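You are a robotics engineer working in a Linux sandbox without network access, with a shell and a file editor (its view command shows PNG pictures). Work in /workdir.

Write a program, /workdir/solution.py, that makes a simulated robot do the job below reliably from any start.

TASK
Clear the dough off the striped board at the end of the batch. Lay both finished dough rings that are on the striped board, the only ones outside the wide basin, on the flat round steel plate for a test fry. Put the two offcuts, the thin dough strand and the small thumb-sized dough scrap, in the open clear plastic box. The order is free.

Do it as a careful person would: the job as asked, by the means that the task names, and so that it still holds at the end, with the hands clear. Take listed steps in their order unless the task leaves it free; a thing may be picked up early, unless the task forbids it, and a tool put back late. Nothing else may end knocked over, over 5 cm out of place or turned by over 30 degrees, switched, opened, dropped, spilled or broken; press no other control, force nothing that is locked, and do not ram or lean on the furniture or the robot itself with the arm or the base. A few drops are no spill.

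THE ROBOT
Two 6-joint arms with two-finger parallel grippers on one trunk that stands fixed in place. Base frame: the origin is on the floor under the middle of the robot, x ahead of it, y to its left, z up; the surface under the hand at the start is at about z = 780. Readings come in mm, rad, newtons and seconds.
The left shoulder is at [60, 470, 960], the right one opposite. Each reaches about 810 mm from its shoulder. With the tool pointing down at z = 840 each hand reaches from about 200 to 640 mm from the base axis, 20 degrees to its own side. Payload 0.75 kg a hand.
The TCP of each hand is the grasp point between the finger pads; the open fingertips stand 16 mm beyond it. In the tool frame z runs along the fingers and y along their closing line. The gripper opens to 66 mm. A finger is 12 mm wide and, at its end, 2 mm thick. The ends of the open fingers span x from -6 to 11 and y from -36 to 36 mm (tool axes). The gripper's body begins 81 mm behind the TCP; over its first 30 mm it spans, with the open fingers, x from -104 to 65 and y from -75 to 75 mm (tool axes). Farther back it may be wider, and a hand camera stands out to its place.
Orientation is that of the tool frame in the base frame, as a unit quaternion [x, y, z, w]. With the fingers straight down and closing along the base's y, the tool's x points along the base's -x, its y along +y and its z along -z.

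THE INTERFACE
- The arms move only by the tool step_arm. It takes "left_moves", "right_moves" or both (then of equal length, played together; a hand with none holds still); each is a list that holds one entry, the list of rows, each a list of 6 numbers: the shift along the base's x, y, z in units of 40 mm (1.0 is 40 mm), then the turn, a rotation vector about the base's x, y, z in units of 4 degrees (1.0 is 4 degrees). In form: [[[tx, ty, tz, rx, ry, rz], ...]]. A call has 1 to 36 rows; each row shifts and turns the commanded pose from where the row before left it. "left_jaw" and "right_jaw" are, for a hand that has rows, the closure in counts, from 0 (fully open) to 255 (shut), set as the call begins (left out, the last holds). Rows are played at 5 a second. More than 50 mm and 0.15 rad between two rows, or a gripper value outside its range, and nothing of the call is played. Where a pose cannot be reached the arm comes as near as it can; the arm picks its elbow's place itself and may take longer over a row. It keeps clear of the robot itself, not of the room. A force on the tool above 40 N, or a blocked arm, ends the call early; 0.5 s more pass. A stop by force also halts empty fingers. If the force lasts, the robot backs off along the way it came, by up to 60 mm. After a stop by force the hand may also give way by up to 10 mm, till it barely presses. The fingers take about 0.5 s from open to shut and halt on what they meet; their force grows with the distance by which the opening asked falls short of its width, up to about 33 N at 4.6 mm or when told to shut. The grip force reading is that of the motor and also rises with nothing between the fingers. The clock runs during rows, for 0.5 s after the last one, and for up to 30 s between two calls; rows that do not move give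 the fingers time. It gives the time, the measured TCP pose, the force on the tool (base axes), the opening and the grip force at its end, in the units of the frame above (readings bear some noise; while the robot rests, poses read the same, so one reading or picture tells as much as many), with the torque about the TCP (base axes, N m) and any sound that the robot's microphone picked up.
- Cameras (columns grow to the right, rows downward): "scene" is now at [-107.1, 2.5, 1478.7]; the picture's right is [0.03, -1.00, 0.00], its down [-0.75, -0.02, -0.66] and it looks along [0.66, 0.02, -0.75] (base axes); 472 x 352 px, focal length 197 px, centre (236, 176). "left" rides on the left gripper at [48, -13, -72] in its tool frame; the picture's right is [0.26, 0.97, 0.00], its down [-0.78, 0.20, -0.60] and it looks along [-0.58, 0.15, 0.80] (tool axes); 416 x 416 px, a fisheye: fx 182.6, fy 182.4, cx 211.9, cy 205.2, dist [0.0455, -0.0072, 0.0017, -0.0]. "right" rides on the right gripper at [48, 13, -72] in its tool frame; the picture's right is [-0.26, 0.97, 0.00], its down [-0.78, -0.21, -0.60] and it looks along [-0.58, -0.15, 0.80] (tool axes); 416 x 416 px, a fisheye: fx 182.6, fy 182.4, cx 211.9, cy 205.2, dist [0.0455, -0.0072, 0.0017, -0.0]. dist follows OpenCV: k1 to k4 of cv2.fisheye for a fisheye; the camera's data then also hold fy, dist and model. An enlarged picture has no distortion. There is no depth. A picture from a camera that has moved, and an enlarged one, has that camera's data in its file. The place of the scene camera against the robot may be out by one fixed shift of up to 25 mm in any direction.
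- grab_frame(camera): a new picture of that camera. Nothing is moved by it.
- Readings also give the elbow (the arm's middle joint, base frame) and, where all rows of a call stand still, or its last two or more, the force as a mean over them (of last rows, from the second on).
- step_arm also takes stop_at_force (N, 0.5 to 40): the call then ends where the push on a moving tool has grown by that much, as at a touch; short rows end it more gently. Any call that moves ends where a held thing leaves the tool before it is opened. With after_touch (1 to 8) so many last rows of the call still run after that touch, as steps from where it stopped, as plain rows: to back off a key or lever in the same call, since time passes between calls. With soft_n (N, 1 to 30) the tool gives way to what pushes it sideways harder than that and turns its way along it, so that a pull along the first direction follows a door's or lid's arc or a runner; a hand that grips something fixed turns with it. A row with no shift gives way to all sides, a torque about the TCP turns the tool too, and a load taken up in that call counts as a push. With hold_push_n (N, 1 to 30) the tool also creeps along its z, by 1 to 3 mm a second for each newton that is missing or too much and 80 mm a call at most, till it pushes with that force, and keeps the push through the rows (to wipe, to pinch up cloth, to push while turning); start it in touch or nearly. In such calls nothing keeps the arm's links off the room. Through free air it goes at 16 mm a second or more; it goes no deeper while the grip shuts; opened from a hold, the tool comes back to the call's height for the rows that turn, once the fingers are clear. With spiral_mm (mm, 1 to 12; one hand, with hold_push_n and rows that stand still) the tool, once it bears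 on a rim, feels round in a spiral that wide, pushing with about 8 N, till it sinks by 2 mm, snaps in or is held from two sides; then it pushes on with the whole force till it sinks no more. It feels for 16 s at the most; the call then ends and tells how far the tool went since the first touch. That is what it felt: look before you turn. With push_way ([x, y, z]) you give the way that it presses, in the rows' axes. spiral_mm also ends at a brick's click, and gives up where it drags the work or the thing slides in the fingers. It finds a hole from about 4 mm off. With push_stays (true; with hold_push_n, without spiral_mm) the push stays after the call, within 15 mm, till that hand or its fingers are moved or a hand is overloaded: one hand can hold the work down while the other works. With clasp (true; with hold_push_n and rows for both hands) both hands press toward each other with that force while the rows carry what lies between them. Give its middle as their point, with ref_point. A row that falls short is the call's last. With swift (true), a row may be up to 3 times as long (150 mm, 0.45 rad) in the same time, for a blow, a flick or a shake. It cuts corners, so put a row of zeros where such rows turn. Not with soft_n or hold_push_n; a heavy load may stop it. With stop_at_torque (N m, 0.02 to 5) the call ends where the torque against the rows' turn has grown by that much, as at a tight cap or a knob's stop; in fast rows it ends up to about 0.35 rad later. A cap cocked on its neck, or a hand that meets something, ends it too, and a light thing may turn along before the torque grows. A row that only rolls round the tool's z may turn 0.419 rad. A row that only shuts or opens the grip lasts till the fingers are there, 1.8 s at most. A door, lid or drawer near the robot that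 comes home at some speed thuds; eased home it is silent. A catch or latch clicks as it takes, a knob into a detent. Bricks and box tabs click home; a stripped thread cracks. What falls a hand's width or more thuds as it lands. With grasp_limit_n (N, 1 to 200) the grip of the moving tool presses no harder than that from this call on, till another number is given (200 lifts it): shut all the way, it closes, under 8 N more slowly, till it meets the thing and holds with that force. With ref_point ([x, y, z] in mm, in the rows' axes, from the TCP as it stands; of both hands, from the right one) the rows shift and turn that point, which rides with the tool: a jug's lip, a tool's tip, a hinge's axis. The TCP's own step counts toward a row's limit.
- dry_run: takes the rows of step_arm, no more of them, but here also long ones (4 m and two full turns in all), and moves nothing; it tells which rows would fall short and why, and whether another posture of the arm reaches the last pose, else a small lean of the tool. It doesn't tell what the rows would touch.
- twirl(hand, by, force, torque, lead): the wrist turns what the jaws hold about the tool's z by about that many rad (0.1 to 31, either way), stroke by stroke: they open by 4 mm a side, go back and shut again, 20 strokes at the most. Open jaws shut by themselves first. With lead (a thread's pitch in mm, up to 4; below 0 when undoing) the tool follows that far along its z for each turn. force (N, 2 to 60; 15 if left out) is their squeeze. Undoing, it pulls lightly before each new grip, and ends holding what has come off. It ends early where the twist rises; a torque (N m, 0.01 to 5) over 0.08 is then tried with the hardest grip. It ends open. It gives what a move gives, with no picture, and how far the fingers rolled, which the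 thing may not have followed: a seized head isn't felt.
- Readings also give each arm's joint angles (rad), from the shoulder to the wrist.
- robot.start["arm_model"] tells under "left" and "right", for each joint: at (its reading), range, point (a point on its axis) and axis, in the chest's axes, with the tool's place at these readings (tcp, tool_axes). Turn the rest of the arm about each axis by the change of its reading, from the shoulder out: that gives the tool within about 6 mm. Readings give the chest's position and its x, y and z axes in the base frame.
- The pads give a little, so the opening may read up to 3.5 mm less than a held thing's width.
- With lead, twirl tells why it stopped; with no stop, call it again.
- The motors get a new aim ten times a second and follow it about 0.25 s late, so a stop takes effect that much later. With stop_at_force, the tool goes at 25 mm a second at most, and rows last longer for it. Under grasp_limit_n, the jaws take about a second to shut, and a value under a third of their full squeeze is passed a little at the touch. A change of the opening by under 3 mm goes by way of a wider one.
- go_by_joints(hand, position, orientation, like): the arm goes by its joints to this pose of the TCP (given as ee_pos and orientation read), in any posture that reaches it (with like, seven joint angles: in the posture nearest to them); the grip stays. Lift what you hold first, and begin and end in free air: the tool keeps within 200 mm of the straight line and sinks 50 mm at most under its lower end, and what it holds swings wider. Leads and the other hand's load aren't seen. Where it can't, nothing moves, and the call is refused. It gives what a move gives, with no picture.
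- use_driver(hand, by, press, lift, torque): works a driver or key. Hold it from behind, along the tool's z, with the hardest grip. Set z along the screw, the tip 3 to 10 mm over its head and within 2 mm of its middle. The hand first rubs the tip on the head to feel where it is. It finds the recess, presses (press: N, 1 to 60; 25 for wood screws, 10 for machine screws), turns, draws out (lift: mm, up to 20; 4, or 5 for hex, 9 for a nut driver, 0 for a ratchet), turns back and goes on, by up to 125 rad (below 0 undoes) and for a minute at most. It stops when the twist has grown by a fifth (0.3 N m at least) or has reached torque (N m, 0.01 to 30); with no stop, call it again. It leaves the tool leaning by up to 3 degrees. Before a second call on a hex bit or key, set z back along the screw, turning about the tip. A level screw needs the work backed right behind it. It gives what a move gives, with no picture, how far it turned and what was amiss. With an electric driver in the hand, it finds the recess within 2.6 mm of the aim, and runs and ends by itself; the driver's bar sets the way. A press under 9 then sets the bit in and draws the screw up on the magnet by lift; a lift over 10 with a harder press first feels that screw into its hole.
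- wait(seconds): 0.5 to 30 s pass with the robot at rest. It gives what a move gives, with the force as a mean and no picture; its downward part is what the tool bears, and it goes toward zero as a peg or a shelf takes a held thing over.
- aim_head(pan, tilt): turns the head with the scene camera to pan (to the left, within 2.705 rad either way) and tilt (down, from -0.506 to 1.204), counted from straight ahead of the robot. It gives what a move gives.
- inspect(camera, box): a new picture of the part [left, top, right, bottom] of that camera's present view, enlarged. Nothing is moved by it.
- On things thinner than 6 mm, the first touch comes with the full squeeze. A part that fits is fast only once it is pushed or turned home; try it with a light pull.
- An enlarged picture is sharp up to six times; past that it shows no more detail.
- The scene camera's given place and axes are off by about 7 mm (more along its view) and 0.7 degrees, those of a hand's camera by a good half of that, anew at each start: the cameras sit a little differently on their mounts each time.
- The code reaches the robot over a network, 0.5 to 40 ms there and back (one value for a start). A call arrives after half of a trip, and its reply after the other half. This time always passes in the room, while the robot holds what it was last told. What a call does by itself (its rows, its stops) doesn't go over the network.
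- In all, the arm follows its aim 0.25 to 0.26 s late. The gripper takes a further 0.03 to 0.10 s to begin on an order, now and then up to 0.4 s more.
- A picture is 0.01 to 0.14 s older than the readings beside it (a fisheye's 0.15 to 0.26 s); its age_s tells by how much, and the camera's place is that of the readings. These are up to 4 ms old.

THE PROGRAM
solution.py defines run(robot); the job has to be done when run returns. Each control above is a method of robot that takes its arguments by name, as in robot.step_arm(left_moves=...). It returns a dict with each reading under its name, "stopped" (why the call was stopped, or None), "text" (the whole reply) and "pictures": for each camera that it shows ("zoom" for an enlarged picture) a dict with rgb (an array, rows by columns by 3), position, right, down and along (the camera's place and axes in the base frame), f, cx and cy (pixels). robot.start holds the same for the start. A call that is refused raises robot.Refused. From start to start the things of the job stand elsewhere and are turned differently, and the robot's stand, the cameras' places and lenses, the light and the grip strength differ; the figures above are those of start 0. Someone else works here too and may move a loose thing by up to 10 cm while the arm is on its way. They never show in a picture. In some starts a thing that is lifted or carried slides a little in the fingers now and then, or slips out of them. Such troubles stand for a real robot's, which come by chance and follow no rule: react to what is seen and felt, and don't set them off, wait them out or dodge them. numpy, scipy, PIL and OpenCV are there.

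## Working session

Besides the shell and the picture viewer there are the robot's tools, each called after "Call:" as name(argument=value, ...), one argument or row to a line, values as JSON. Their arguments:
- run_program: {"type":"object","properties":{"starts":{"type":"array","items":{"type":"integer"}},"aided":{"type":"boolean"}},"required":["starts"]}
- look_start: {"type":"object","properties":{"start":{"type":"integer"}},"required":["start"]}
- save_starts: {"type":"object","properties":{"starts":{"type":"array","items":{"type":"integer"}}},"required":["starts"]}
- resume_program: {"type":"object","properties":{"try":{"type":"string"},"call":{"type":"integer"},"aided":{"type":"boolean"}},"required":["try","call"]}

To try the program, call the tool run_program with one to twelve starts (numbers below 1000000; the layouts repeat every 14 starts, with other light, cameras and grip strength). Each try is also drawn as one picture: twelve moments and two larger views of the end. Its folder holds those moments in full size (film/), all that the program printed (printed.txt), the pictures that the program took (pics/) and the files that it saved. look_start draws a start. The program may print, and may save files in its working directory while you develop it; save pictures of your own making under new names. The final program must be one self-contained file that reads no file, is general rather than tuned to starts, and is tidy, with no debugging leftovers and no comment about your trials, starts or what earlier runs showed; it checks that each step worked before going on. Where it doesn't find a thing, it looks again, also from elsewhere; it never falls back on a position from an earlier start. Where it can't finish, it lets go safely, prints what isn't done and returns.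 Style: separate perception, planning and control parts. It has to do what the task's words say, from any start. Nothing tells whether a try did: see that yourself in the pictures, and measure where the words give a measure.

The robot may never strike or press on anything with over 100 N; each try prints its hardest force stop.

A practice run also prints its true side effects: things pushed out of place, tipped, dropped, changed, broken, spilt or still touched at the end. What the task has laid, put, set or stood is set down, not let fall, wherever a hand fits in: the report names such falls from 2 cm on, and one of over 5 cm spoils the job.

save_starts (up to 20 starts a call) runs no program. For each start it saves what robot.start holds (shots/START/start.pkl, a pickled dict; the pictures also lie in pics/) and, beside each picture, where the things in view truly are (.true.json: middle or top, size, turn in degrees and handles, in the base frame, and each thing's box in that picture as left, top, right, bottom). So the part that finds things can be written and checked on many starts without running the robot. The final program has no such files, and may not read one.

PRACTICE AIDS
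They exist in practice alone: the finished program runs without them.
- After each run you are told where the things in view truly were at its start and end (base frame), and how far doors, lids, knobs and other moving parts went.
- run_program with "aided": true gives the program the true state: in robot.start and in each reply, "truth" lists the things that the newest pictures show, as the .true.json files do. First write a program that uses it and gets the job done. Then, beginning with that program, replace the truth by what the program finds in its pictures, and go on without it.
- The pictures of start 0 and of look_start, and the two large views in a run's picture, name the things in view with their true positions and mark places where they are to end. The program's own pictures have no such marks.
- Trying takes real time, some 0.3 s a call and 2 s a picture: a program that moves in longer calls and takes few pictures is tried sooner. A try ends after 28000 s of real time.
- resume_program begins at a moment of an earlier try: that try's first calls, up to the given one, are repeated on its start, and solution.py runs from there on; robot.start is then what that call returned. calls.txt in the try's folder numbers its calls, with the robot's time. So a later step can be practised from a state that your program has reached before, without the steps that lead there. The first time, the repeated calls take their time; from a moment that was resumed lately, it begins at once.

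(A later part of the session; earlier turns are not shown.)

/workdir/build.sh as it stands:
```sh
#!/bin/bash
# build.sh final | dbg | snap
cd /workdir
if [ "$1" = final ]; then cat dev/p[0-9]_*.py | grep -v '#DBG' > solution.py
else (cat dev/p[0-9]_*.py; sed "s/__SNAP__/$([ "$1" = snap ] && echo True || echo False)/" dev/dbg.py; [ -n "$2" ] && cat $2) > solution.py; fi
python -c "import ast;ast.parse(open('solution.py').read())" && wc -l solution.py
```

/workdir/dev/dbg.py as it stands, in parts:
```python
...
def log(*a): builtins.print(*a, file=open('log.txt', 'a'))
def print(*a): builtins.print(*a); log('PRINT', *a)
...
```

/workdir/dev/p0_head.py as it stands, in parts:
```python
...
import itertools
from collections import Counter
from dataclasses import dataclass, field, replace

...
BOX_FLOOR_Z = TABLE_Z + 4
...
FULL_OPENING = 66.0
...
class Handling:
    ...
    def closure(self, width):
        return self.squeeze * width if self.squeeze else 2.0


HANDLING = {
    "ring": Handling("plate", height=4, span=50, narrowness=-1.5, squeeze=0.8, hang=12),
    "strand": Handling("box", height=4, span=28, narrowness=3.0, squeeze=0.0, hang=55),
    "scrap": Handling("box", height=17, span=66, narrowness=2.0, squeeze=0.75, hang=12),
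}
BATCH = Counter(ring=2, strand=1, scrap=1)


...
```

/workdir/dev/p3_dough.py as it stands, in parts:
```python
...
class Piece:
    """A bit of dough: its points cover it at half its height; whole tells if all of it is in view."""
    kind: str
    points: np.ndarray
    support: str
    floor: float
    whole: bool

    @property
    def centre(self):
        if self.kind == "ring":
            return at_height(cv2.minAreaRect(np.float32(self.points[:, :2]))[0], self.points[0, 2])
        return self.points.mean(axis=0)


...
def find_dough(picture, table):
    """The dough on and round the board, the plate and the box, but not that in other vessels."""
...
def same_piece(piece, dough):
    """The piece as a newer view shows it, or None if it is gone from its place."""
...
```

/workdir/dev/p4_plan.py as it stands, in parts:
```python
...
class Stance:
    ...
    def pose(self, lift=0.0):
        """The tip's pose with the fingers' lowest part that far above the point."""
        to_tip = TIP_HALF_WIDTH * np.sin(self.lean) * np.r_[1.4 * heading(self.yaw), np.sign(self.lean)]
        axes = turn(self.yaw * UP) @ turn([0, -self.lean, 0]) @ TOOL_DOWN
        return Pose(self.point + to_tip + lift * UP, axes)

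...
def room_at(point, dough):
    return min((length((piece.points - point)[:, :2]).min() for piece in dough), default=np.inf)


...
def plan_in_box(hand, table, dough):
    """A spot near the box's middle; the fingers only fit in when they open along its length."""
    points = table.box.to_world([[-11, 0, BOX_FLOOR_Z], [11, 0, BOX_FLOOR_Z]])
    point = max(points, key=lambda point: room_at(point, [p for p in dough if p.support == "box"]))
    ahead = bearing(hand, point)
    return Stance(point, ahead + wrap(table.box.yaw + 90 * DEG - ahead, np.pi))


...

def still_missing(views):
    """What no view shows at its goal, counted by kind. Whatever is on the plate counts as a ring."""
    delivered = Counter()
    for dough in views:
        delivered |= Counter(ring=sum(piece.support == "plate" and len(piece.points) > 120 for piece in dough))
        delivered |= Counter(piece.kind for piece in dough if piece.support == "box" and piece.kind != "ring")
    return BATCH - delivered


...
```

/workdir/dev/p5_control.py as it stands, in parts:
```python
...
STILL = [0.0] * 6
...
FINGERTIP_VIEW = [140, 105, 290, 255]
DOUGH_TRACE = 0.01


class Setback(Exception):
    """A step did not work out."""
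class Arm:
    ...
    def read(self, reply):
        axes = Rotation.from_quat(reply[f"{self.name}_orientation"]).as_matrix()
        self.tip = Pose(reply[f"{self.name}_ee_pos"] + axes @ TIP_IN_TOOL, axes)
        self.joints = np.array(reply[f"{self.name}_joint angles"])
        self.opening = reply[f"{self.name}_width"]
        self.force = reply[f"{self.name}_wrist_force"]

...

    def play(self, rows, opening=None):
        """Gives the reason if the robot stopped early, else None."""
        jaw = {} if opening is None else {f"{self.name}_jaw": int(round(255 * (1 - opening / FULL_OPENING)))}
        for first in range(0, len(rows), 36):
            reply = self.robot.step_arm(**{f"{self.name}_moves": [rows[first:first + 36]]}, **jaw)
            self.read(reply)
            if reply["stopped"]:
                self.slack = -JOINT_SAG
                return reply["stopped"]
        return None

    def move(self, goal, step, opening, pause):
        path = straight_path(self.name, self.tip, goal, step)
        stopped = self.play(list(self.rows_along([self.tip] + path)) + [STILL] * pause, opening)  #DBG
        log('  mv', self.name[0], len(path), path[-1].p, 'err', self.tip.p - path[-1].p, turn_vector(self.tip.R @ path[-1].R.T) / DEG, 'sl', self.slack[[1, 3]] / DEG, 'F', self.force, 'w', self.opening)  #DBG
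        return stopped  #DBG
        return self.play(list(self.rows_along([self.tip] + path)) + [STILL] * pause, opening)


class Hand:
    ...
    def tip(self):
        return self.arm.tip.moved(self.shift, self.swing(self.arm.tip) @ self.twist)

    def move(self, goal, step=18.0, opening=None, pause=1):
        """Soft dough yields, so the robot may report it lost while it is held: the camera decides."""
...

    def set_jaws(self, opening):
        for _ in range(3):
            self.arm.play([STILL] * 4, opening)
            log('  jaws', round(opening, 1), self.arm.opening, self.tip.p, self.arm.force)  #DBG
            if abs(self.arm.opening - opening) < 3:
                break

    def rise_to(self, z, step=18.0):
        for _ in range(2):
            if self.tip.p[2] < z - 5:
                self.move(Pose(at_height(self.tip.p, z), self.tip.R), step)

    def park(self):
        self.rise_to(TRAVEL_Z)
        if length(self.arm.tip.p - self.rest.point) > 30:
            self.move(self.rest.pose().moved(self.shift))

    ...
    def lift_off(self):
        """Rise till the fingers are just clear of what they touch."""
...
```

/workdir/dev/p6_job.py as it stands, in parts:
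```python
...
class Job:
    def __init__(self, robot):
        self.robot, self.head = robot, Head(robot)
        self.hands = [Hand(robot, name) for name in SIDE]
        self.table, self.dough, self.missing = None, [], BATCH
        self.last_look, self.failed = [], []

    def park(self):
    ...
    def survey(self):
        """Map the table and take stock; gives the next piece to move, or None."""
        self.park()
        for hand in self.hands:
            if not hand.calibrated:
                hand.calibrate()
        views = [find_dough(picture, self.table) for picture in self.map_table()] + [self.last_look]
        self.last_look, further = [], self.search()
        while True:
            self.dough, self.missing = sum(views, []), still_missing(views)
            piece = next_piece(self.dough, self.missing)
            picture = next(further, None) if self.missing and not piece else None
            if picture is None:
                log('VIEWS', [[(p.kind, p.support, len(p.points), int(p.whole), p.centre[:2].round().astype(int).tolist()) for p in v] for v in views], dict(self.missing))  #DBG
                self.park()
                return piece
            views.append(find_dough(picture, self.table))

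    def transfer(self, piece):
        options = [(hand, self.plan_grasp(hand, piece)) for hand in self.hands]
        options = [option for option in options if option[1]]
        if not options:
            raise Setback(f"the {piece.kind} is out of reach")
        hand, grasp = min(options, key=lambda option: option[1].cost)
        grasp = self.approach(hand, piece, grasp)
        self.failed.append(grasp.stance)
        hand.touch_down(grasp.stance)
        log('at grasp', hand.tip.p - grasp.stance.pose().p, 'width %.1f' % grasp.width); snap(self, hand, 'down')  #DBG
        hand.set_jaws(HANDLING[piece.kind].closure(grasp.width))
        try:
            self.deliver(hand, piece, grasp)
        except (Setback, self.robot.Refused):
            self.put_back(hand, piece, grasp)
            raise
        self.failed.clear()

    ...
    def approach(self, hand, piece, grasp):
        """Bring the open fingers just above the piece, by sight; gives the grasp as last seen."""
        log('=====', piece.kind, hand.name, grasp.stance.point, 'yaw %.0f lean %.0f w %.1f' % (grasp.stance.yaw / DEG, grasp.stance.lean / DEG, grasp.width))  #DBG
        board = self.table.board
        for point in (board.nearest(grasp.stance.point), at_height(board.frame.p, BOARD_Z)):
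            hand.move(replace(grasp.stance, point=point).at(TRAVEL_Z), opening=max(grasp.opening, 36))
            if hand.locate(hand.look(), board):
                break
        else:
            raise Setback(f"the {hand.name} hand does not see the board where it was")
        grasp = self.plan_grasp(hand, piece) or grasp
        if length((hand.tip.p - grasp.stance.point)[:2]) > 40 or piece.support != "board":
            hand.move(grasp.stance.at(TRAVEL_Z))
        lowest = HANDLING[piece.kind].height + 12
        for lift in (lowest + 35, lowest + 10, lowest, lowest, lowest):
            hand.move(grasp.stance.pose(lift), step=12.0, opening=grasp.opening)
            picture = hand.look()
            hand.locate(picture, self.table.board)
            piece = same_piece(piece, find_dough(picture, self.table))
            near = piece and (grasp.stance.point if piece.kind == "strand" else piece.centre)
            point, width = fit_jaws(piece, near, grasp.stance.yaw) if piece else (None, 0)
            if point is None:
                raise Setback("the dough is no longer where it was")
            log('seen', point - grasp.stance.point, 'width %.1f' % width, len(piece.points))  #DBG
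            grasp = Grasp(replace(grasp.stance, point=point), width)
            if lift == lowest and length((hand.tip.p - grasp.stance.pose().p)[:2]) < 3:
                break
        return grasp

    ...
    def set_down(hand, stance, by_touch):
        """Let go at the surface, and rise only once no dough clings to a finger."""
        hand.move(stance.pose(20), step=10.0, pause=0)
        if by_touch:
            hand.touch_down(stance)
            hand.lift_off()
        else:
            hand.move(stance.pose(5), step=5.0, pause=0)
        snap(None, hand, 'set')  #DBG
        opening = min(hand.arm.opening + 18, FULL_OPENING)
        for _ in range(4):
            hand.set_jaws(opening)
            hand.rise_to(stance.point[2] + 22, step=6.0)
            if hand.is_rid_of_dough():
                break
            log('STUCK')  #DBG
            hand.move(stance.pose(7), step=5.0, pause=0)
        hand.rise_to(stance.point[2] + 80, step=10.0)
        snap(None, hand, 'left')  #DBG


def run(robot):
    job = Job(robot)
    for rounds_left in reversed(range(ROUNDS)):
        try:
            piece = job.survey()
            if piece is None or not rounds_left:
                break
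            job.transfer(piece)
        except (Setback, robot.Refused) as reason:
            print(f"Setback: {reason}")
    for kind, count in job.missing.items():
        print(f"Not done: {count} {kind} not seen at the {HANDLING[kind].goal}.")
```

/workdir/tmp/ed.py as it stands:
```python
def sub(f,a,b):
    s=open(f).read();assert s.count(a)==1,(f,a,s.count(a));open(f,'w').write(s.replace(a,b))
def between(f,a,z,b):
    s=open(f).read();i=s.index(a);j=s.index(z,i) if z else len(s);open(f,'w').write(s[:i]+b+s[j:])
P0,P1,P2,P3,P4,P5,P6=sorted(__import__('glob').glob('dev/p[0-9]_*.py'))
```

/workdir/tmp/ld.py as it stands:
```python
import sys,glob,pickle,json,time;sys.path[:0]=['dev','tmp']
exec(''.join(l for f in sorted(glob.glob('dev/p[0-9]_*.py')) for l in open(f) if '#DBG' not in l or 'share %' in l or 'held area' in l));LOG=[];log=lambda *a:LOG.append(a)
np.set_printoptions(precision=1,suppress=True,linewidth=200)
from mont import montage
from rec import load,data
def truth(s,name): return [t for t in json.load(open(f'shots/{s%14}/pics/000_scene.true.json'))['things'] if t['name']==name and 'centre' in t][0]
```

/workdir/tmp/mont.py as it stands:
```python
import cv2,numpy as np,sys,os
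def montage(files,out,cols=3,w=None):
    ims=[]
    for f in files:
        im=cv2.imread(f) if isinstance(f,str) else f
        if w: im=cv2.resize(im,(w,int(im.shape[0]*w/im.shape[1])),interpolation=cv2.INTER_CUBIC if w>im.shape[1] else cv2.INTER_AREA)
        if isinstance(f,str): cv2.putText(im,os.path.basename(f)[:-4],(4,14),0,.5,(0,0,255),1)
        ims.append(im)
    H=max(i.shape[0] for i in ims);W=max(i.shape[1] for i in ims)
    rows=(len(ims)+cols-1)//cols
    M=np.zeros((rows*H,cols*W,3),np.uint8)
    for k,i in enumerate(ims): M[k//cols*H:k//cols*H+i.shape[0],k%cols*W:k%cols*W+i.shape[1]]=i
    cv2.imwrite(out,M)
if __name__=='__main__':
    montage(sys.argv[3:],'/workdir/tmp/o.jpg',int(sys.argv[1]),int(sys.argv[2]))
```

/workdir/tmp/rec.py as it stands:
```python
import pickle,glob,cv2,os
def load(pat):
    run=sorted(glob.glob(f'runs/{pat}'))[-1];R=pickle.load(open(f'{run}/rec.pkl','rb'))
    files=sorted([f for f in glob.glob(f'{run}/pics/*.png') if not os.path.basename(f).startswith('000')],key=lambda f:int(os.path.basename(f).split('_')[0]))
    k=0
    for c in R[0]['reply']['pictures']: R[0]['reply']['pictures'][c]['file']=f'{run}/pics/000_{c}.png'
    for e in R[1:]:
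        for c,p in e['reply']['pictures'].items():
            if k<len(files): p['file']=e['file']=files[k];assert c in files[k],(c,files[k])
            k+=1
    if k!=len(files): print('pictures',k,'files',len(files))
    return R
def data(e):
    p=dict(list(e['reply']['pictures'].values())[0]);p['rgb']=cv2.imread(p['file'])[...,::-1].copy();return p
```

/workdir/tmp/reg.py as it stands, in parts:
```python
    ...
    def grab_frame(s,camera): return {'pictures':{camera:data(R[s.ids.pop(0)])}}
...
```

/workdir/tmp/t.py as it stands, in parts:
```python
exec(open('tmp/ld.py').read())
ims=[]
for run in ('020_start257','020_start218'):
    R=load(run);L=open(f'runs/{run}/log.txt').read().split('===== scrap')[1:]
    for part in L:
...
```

View /workdir/tmp/o.jpg

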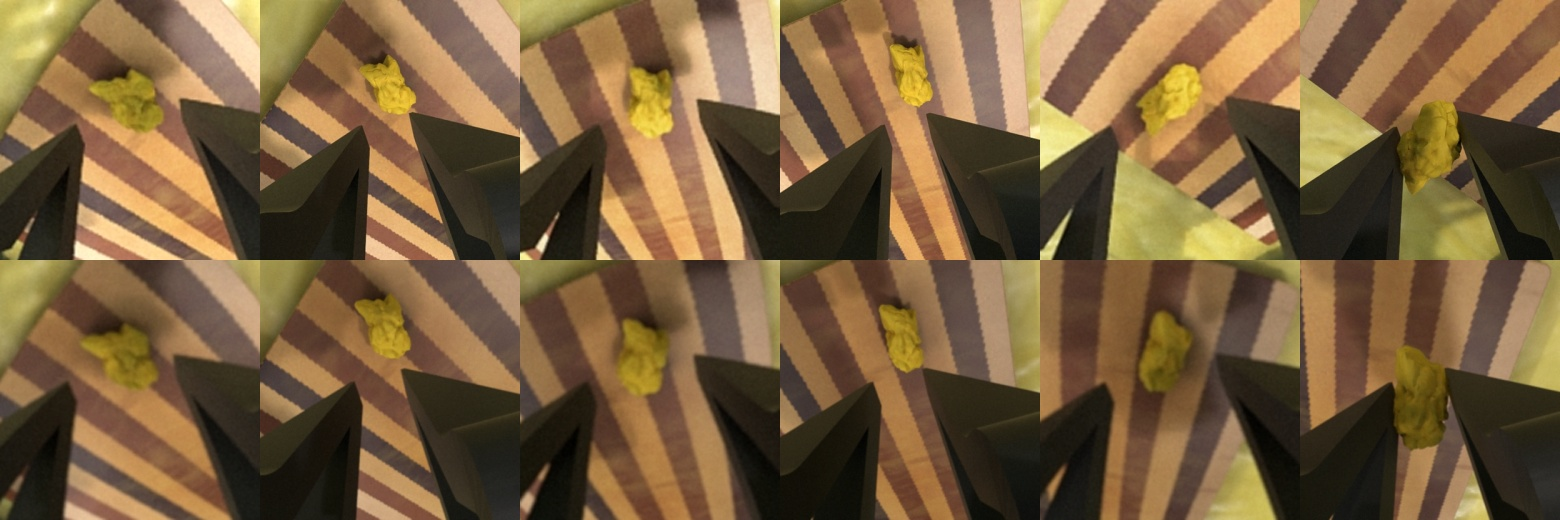

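```bash
cd /workdir && cat > tmp/jaw.py <<'E'
import sys,glob,pickle
for run in sorted(glob.glob('runs/'+sys.argv[1])):
    R=pickle.load(open(run+'/rec.pkl','rb'))
    for part in open(run+'/log.txt').read().split('===== ')[1:]:
        kind,h=part.split()[:2]
        if kind not in sys.argv[2:]: continue
        ids=[int(l.split()[1]) for l in part.split('\n') if l.startswith('  pic')]
        hs=[i for i in ids if R[i]['tag']=='hold']
        if not hs: continue
        j=[i for i in range(hs[0]) if h+'_jaw' in R[i]['kw']][-1]
        print(run[5:],kind,j,'cmd %.1f'%(66*(1-R[j]['kw'][h+'_jaw']/255)),[(e['reply'][h+'_width'],e['reply'][h+'_finger_force'])+(('S',) if e['reply']['stopped'] else ()) for e in R[j-1:j+6] if e['name']=='step_arm'],'FAIL' if 'not in the' in part else '')
E
python tmp/jaw.py '020*' scrap; python tmp/jaw.py '014*' scrap;  python tmp/jaw.py '020_start2*' ring strand; sed -n '140,150p' runs/020_start218/calls.txt | cut -c1-150
```

```text
020_start10 scrap 154 cmd 16.6 [(40.3, 0.0), (17.1, 2.1), (16.5, 1.0, 'S'), (16.5, 0.7), (16.5, 0.4)] 
020_start12 scrap 151 cmd 17.1 [(40.2, 0.0), (17.3, 1.3), (17.0, 0.0), (17.0, 0.4)] 
020_start218 scrap 146 cmd 16.8 [(39.4, 0.5), (19.4, 0.9, 'S'), (16.5, 0.1), (16.5, 0.1), (16.5, 0.0)] FAIL
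020_start218 scrap 170 cmd 17.3 [(39.7, 0.5), (16.2, 2.6), (17.4, 0.1), (17.4, 0.1)] FAIL
020_start218 scrap 195 cmd 18.4 [(41.2, 0.0), (18.3, 0.7), (18.3, 0.6), (18.3, 0.4)] 
020_start221 scrap 155 cmd 16.0 [(39.1, 0.0), (16.0, 1.0), (15.8, 0.4), (15.8, 0.1)] 
020_start257 scrap 147 cmd 17.6 [(40.8, 0.4), (16.6, 2.6), (17.6, 0.1), (17.6, 0.1)] FAIL
020_start257 scrap 174 cmd 15.3 [(39.0, 1.0), (17.3, 0.1, 'S'), (15.6, 0.0), (15.6, 0.1), (15.6, 0.0)] FAIL
020_start257 scrap 198 cmd 21.7 [(46.1, 1.4), (22.0, 2.1), (21.7, 0.7), (21.7, 0.2)] 
020_start266 scrap 154 cmd 21.5 [(45.9, 0.8), (21.6, 1.5), (21.3, 0.8), (21.3, 0.5)] 
020_start6 scrap 142 cmd 17.3 [(40.1, 0.2), (18.4, 3.6), (17.5, 0.8, 'S'), (17.5, 1.4), (17.3, 0.6)] 
020_start8 scrap 149 cmd 16.6 [(38.3, 0.3), (16.8, 2.0), (16.5, 1.2, 'S'), (16.5, 1.1), (16.5, 0.7)] 
014_start11 scrap 166 cmd 18.4 [(18.3, 1.4), (18.1, 0.5), (18.1, 0.4)] 
014_start2 scrap 171 cmd 21.5 [(22.1, 2.3), (21.6, 0.4), (21.6, 1.2, 'S')] 
014_start3 scrap 175 cmd 16.6 [(16.8, 2.1), (16.6, 0.6, 'S'), (16.6, 1.2)] 
014_start4 scrap 175 cmd 16.0 [(18.7, 0.0, 'S'), (16.0, 0.7), (16.0, 0.7)] 
014_start5 scrap 174 cmd 16.8 [(17.4, 2.3), (17.1, 1.0), (17.0, 0.7)] 
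020_start218 ring 32 cmd 18.1 [(38.9, 0.1), (18.3, 0.6), (18.0, 0.0), (18.0, 0.0)] 
020_start218 ring 71 cmd 19.7 [(41.8, 0.1), (20.0, 0.7), (19.7, 0.0), (19.7, 0.1)] 
020_start218 strand 111 cmd 2.1 [(22.9, 0.1), (2.6, 1.6), (2.3, 0.4), (2.3, 0.6)] 
020_start221 ring 35 cmd 18.6 [(40.9, 0.1), (18.9, 1.0), (18.7, 0.1), (18.7, 0.0)] 
020_start221 ring 78 cmd 19.9 [(42.0, 0.1), (20.1, 0.3), (20.0, 0.0), (20.0, 0.1)] 
020_start221 strand 120 cmd 2.1 [(23.4, 0.0), (1.6, 0.1), (1.8, 0.0), (2.2, 0.4)] 
020_start257 ring 32 cmd 18.4 [(39.1, 0.5), (18.2, 0.3), (18.1, 0.0), (18.1, 0.0)] 
020_start257 ring 71 cmd 20.4 [(42.2, 0.4), (20.3, 0.4), (20.2, 0.0), (20.2, 0.1)] 
020_start257 strand 112 cmd 2.1 [(23.7, 0.1), (2.1, 1.4), (1.8, 1.2), (1.7, 0.6)] 
020_start266 ring 33 cmd 18.6 [(40.0, 0.0), (18.9, 0.0), (18.9, 0.0), (18.9, 0.0)] 
020_start266 ring 75 cmd 19.2 [(40.8, 0.2), (18.9, 0.5), (18.9, 0.1), (18.9, 0.0)] 
020_start266 strand 120 cmd 2.1 [(23.0, 0.9), (2.2, 1.1), (1.9, 0.7), (1.9, 0.6)] 
140 155.9 s step_arm
141 156.6 s step_arm
142 157.3 s step_arm
143 158.1 s step_arm
144 158.8 s step_arm
145 159.5 s step_arm
146 160.7 s step_arm
147 162.9 s step_arm
148 162.9 s inspect
149 162.9 s inspect
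150 164.2 s step_arm
```

```bash
cd /workdir && cat > solution.py <<'E'
def run(robot):
    def go(dz=0,n=1,w=None,**k):
        if w is not None:k['right_jaw']=int(round(255*(1-w/66)))
        r=robot.step_arm(right_moves=[[[0,0,dz/n/40,0,0,0]]*n],**k)
        print((dz,w,r['right_width'],r['right_finger_force'],(r['stopped'] or '')[:16]),end=' ')
    go(0,3,13,grasp_limit_n=1.5)
    for i in range(5): go()
    go(50,5);go(0,15);go(0,25)
    print([t['centre'] for t in robot.grab_frame(camera='right')['truth'] if t['name']=='dough scrap'])
E
```

```text
(no output)
```

Call:
resume_program(
  try="020_start218",
  call=145,
  aided=true,
)

```text
start 218: the program ran to its end; ended at 176 s after 10 calls; force stops 0; side effects: none; picture: runs/021_start218/film.png
truly, at the start (base frame, mm): dough ring middle [510.0, 60.0, 798.0]; steel plate top [350.0, 220.0, 784.0], turned -90.0 degrees; dough ring middle [430.0, 60.0, 798.0]; dough strand middle [491.0, -90.0, 798.0]; food box middle [264.0, -142.0, 810.0], turned -86.0 degrees; dough scrap middle [448.0, -171.0, 804.0]; pail lid middle [550.0, 470.0, 1048.0], turned -90.0 degrees; white pail middle [550.0, 470.0, 916.0], turned -90.0 degrees; pail handle middle [486.0, 552.0, 982.0], turned to -0.0 degrees (shut 0.0, open 200.0); steel plate middle [350.0, 220.0, 792.0], turned -90.0 degrees; striped board middle [490.0, -57.0, 788.0], turned -90.0 degrees; hanging ring middle [487.0, 105.0, 785.0], turned to -0.4 degrees (shut -1.0, open 100.0); small steel dish middle [724.0, 350.0, 869.0], turned -90.0 degrees; small steel tin lid middle [723.0, 355.0, 846.0], turned -90.0 degrees; small steel tin middle [723.0, 355.0, 815.0], turned -90.0 degrees
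truly, at the end (base frame, mm): dough ring middle [317.0, 226.0, 786.0]; steel plate top [350.0, 220.0, 784.0], turned -90.0 degrees; dough ring middle [368.0, 218.0, 786.0]; dough strand middle [264.0, -155.0, 786.0]; food box middle [264.0, -142.0, 810.0], turned -86.0 degrees; dough scrap middle [449.0, -173.0, 806.0]; striped board middle [492.0, -57.0, 788.0], turned -90.0 degrees; dough lump middle [730.0, -162.0, 812.0]; hanging ring middle [490.0, 105.0, 785.0], turned to -0.4 degrees (shut -1.0, open 100.0); steel mixing bowl middle [735.0, -202.0, 821.0], turned -90.0 degrees; pail lid middle [550.0, 470.0, 1048.0], turned -90.0 degrees; pail handle middle [486.0, 552.0, 982.0], turned to -0.0 degrees (shut 0.0, open 200.0); steel plate middle [350.0, 220.0, 792.0], turned -90.0 degrees; lid middle [350.0, -520.0, 798.0], turned -90.0 degrees; white pail middle [550.0, 470.0, 916.0], turned -90.0 degrees
truly, parts that move: pail handle turns from 0 (shut) to 200 (open) degrees: -0 at the start, -0 to -0 on the way, -0 at the end; hanging ring turns from -1 (shut) to 100 (open) degrees: -0.4 at the start, -0.4 to -0.4 on the way, -0.4 at the end
(0, 13, 35.7, 0.5, '') (0, None, 35.7, 1.4, '') (0, None, 35.7, 1.0, '') (0, None, 35.7, 1.1, '') (0, None, 35.7, 1.2, '') (0, None, 35.7, 0.8, '') (50, None, 17.4, 1.7, '') (0, None, 13.6, 0.6, '') (0, None, 13.3, 0.1, 'stopped in row 9') [[449.0, -173.0, 806.0]]
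```

```bash
cd /workdir && cat > solution.py <<'E'
def run(robot):
    def go(dz=0,n=1,w=None,**k):
        if w is not None:k['right_jaw']=int(round(255*(1-w/66)))
        r=robot.step_arm(right_moves=[[[0,0,dz/n/40,0,0,0]]*n],**k)
        print((dz,w,r['right_width'],r['right_finger_force'],(r['stopped'] or '')[:16]),end=' ')
        return r['right_ee_pos'][2]
    z=go()
    while go(4)<z+1.5: pass
    go(0,3,13,grasp_limit_n=1.5)
    for i in range(2): go()
    go(50,5);go(0,15);go(0,25)
    print([t['centre'] for t in robot.grab_frame(camera='right')['truth'] if t['name']=='dough scrap'])
E
```

```text
(no output)
```

Call:
resume_program(
  try="020_start218",
  call=145,
  aided=true,
)

```text
start 218: the program ran to its end; ended at 180 s after 15 calls; force stops 0; side effects: scrap is still touched; picture: runs/022_start218/film.png
truly, at the start (base frame, mm): dough ring middle [510.0, 60.0, 798.0]; steel plate top [350.0, 220.0, 784.0], turned -90.0 degrees; dough ring middle [430.0, 60.0, 798.0]; dough strand middle [491.0, -90.0, 798.0]; food box middle [264.0, -142.0, 810.0], turned -86.0 degrees; dough scrap middle [448.0, -171.0, 804.0]; pail lid middle [550.0, 470.0, 1048.0], turned -90.0 degrees; white pail middle [550.0, 470.0, 916.0], turned -90.0 degrees; pail handle middle [486.0, 552.0, 982.0], turned to -0.0 degrees (shut 0.0, open 200.0); steel plate middle [350.0, 220.0, 792.0], turned -90.0 degrees; striped board middle [490.0, -57.0, 788.0], turned -90.0 degrees; hanging ring middle [487.0, 105.0, 785.0], turned to -0.4 degrees (shut -1.0, open 100.0); small steel dish middle [724.0, 350.0, 869.0], turned -90.0 degrees; small steel tin lid middle [723.0, 355.0, 846.0], turned -90.0 degrees; small steel tin middle [723.0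, 355.0, 815.0], turned -90.0 degrees
truly, at the end (base frame, mm): dough ring middle [317.0, 226.0, 786.0]; steel plate top [350.0, 220.0, 784.0], turned -90.0 degrees; dough ring middle [368.0, 218.0, 786.0]; dough strand middle [264.0, -155.0, 786.0]; food box middle [264.0, -142.0, 810.0], turned -86.0 degrees; dough scrap middle [450.0, -166.0, 844.0]; striped board middle [492.0, -57.0, 788.0], turned -91.0 degrees; dough lump middle [730.0, -162.0, 812.0]; steel mixing bowl middle [735.0, -202.0, 821.0], turned -90.0 degrees; pail lid middle [550.0, 470.0, 1048.0], turned -90.0 degrees; pail handle middle [486.0, 552.0, 982.0], turned to -0.0 degrees (shut 0.0, open 200.0); steel plate middle [350.0, 220.0, 792.0], turned -90.0 degrees; lid middle [350.0, -520.0, 798.0], turned -90.0 degrees; white pail middle [550.0, 470.0, 916.0], turned -90.0 degrees
truly, parts that move: pail handle turns from 0 (shut) to 200 (open) degrees: -0 at the start, -0 to -0 on the way, -0 at the end; hanging ring turns from -1 (shut) to 100 (open) degrees: -0.4 at the start, -0.4 to -0.4 on the way, -0.4 at the end
(0, None, 39.1, 0.1, '') (4, None, 39.1, 0.0, '') (4, None, 39.4, 0.4, '') (4, None, 39.1, 0.1, '') (4, None, 39.1, 0.1, '') (4, None, 39.1, 0.0, '') (4, None, 39.1, 0.1, '') (4, None, 39.1, 0.1, '') (0, 13, 16.8, 1.3, '') (0, None, 13.3, 1.0, '') (0, None, 13.3, 1.0, '') (50, None, 13.0, 0.6, 'stopped in row 5') (0, None, 13.0, 1.0, '') (0, None, 13.0, 0.7, '') [[450.0, -166.0, 844.0]]
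```

```bash
cd /workdir && cat > tmp/e.py <<'E'
exec(open('tmp/ed.py').read())
between(P5,"    def play(self","            self.read(reply)",'''    def play(self, rows, opening=None, **options):
        """Gives the reason if the robot stopped early, else None."""
        if opening is not None:
            options[f"{self.name}_jaw"] = int(round(255 * (1 - opening / FULL_OPENING)))
        for first in range(0, len(rows), 36):
            reply = self.robot.step_arm(**{f"{self.name}_moves": [rows[first:first + 36]]}, **options)
''')
between(P5,"    def set_jaws","    def rise_to",'''    def set_jaws(self, opening, forces=(FULL_GRIP,) * 3):
        for force in forces:
            self.arm.play([STILL] * 4, opening, grasp_limit_n=force)
            log('  jaws', force, round(opening, 1), self.arm.opening, self.tip.p, self.arm.force)  #DBG
            if abs(self.arm.opening - opening) < 1:
                break

    def grip(self, opening):
        """Shut slowly: jaws that overshoot and come back leave the dough dented and loose."""
        self.set_jaws(opening, (GENTLE_GRIP, GENTLE_GRIP, 2 * GENTLE_GRIP, FULL_GRIP))

''')
sub(P5,"DOUGH_TRACE = 0.01\n","DOUGH_TRACE = 0.01\nGENTLE_GRIP, FULL_GRIP = 7, 200\n")
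sub(P6,"        hand.set_jaws(HANDLING[piece.kind].closure(grasp.width))\n",'''        if HANDLING[piece.kind].height > 10:
            hand.lift_off()
        hand.grip(HANDLING[piece.kind].closure(grasp.width))
''')
between(P4,"def still_missing",None,'''def is_delivered(kind, views):
    """Whether no view shows such dough on the board and one shows it at its goal.

    The strand goes first, so any dough in the box counts as the strand.
    """
    def at_goal(dough):
        there = [piece for piece in dough if piece.support == HANDLING[kind].goal and piece.area > 120]
        area = sum(piece.area for piece in there)
        if kind == "ring":
            return len(there) > 1 or area > 480
        if kind == "scrap":
            return area > 800 or any(piece.kind == kind for piece in there)
        return area > 0

    on_board = [piece.kind for piece in sum(views, []) if piece.whole and piece.support == "board"]
    return kind not in on_board and any(at_goal(dough) for dough in views)


def next_piece(dough, missing, phantoms):
    """A loose piece of the first missing kind, or None. A dropped piece may have lost its shape."""
    loose = [piece for piece in dough if piece.whole and (
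        piece.support == "board" or piece.support == "cloth" and room_at(piece.centre, phantoms) > 15)]
    alike = [piece for piece in loose if piece.kind == missing[0]]
    spare = [replace(piece, kind=missing[0]) for piece in loose
             if piece.kind not in missing and piece.area > 150]
    return min(alike or spare, key=lambda piece: piece.support != "board", default=None)

''')
sub(P3,'''    @property
    def centre(self):''','''    @property
    def area(self):
        return len(self.points)

    @property
    def centre(self):''')
sub(P0,"BATCH = Counter(ring=2, strand=1, scrap=1)\n","")
sub(P0,"from collections import Counter\n","")
sub(P6,'''None, [], BATCH
        self.last_look, self.failed = [], []
''','''None, [], list(HANDLING)
        self.last_look = []     # the dough that a hand saw at the goal as it left
        self.failed = []        # the stances of grasps that did not hold
        self.phantoms = []      # patches that a closer look did not show as dough
        self.lost = []          # the kinds for which the whole search found nothing
''')
between(P6,"            self.dough, self.missing = sum","    def transfer",'''            self.dough = sum(views, [])
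            self.missing = [kind for kind in HANDLING if kind in self.lost or not is_delivered(kind, views)]
            wanted = [kind for kind in self.missing if kind not in self.lost]
            piece = next_piece(self.dough, wanted, self.phantoms) if wanted else None
            if piece or not wanted:
                log('VIEWS', [[(p.kind, p.support, len(p.points), int(p.whole), p.centre[:2].round().astype(int).tolist()) for p in v] for v in views], self.missing)  #DBG
                self.park()
                return piece
            picture = next(further, None)
            if picture:
                views.append(find_dough(picture, self.table))
            else:
                self.lost.append(wanted[0])

''')
sub(P6,'''            piece = same_piece(piece, find_dough(picture, self.table))
''','''            expected, piece = piece, same_piece(piece, find_dough(picture, self.table))
''')
sub(P6,'''                raise Setback("the dough is no longer where it was")
''','''                self.phantoms.append(expected)
                raise Setback(f"the {expected.kind} is not where it was seen")
''')
between(P6,"    for kind, count in job.missing",None,'''    for kind in job.missing:
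        print(f"Not done: a dough {kind} is not seen at the {HANDLING[kind].goal}.")
''')
E
python tmp/e.py; cat > tmp/stuck.py <<'E'
exec(open('tmp/ld.py').read())
ims=[]
for run in sorted(glob.glob('runs/'+sys.argv[1])):
    L=open(f'{run}/log.txt').read().split('STUCK')
    if len(L)>1: R=load(run[5:])
    for part in L[:-1]:
        ids=[int(l.split()[1]) for l in part.split('\n') if l.startswith('  pic')][-2:]
        print(run,ids,[l for l in part.split('\n') if l.startswith('held')][-2:])
        for i in ids:
            im=cv2.imread(R[i]['file']);cv2.putText(im,f"{run[14:]}:{i}",(4,28),0,1,(0,0,255),2);ims.append(im)
if ims: montage(ims,'tmp/o.jpg',6,240)
E
python tmp/stuck.py '020*'
```

```text
runs/020_start221 [165, 167] ['held area 60.5', 'held area 76.5']
runs/020_start221 [171, 173] ['held area 55.75', 'held area 81.5']
runs/020_start221 [177, 179] ['held area 57.5', 'held area 87.75']
runs/020_start266 [164, 166] ['held area 13.0', 'held area 0.0']
runs/020_start6 [154, 156] ['held area 16.75', 'held area 0.0']
```

View /workdir/tmp/o.jpg

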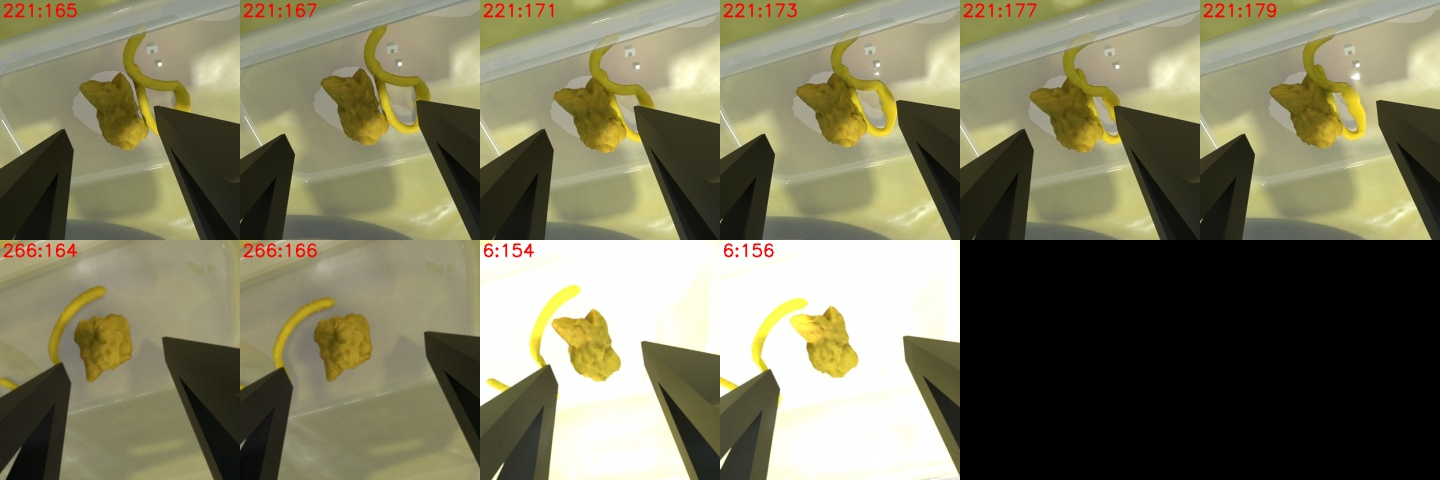

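```bash
cd /workdir && cat > tmp/e.py <<'E'
exec(open('tmp/ed.py').read())
sub(P4,"[[-11, 0, BOX_FLOOR_Z], [11, 0, BOX_FLOOR_Z]]","[[-16, 0, BOX_FLOOR_Z], [16, 0, BOX_FLOOR_Z]]")
sub(P6,"hand.move(stance.pose(5), step=5.0, pause=0)","hand.move(stance.pose(9), step=5.0, pause=0)")
sub(P6,"hand.move(stance.pose(7), step=5.0, pause=0)","hand.move(stance.pose(9), step=5.0, pause=0)")
sub(P6,"hand.arm.opening + 18","hand.arm.opening + 15")
E
python tmp/e.py && ./build.sh dbg
cat > tmp/sum.sh <<'E'
cd /workdir
grep -E 'STUCK|MOVED|failed|thud|reach' runs/$1*/log.txt | cut -c1-160
for k in 'box score' 'plate score' share; do grep -h "$k" runs/$1*/log.txt | sort | head -3 | xargs; done
grep -h '  jaws' runs/$1*/log.txt | awk '{print $2}' | sort | uniq -c | xargs
E
```

```text
1396 solution.py
```

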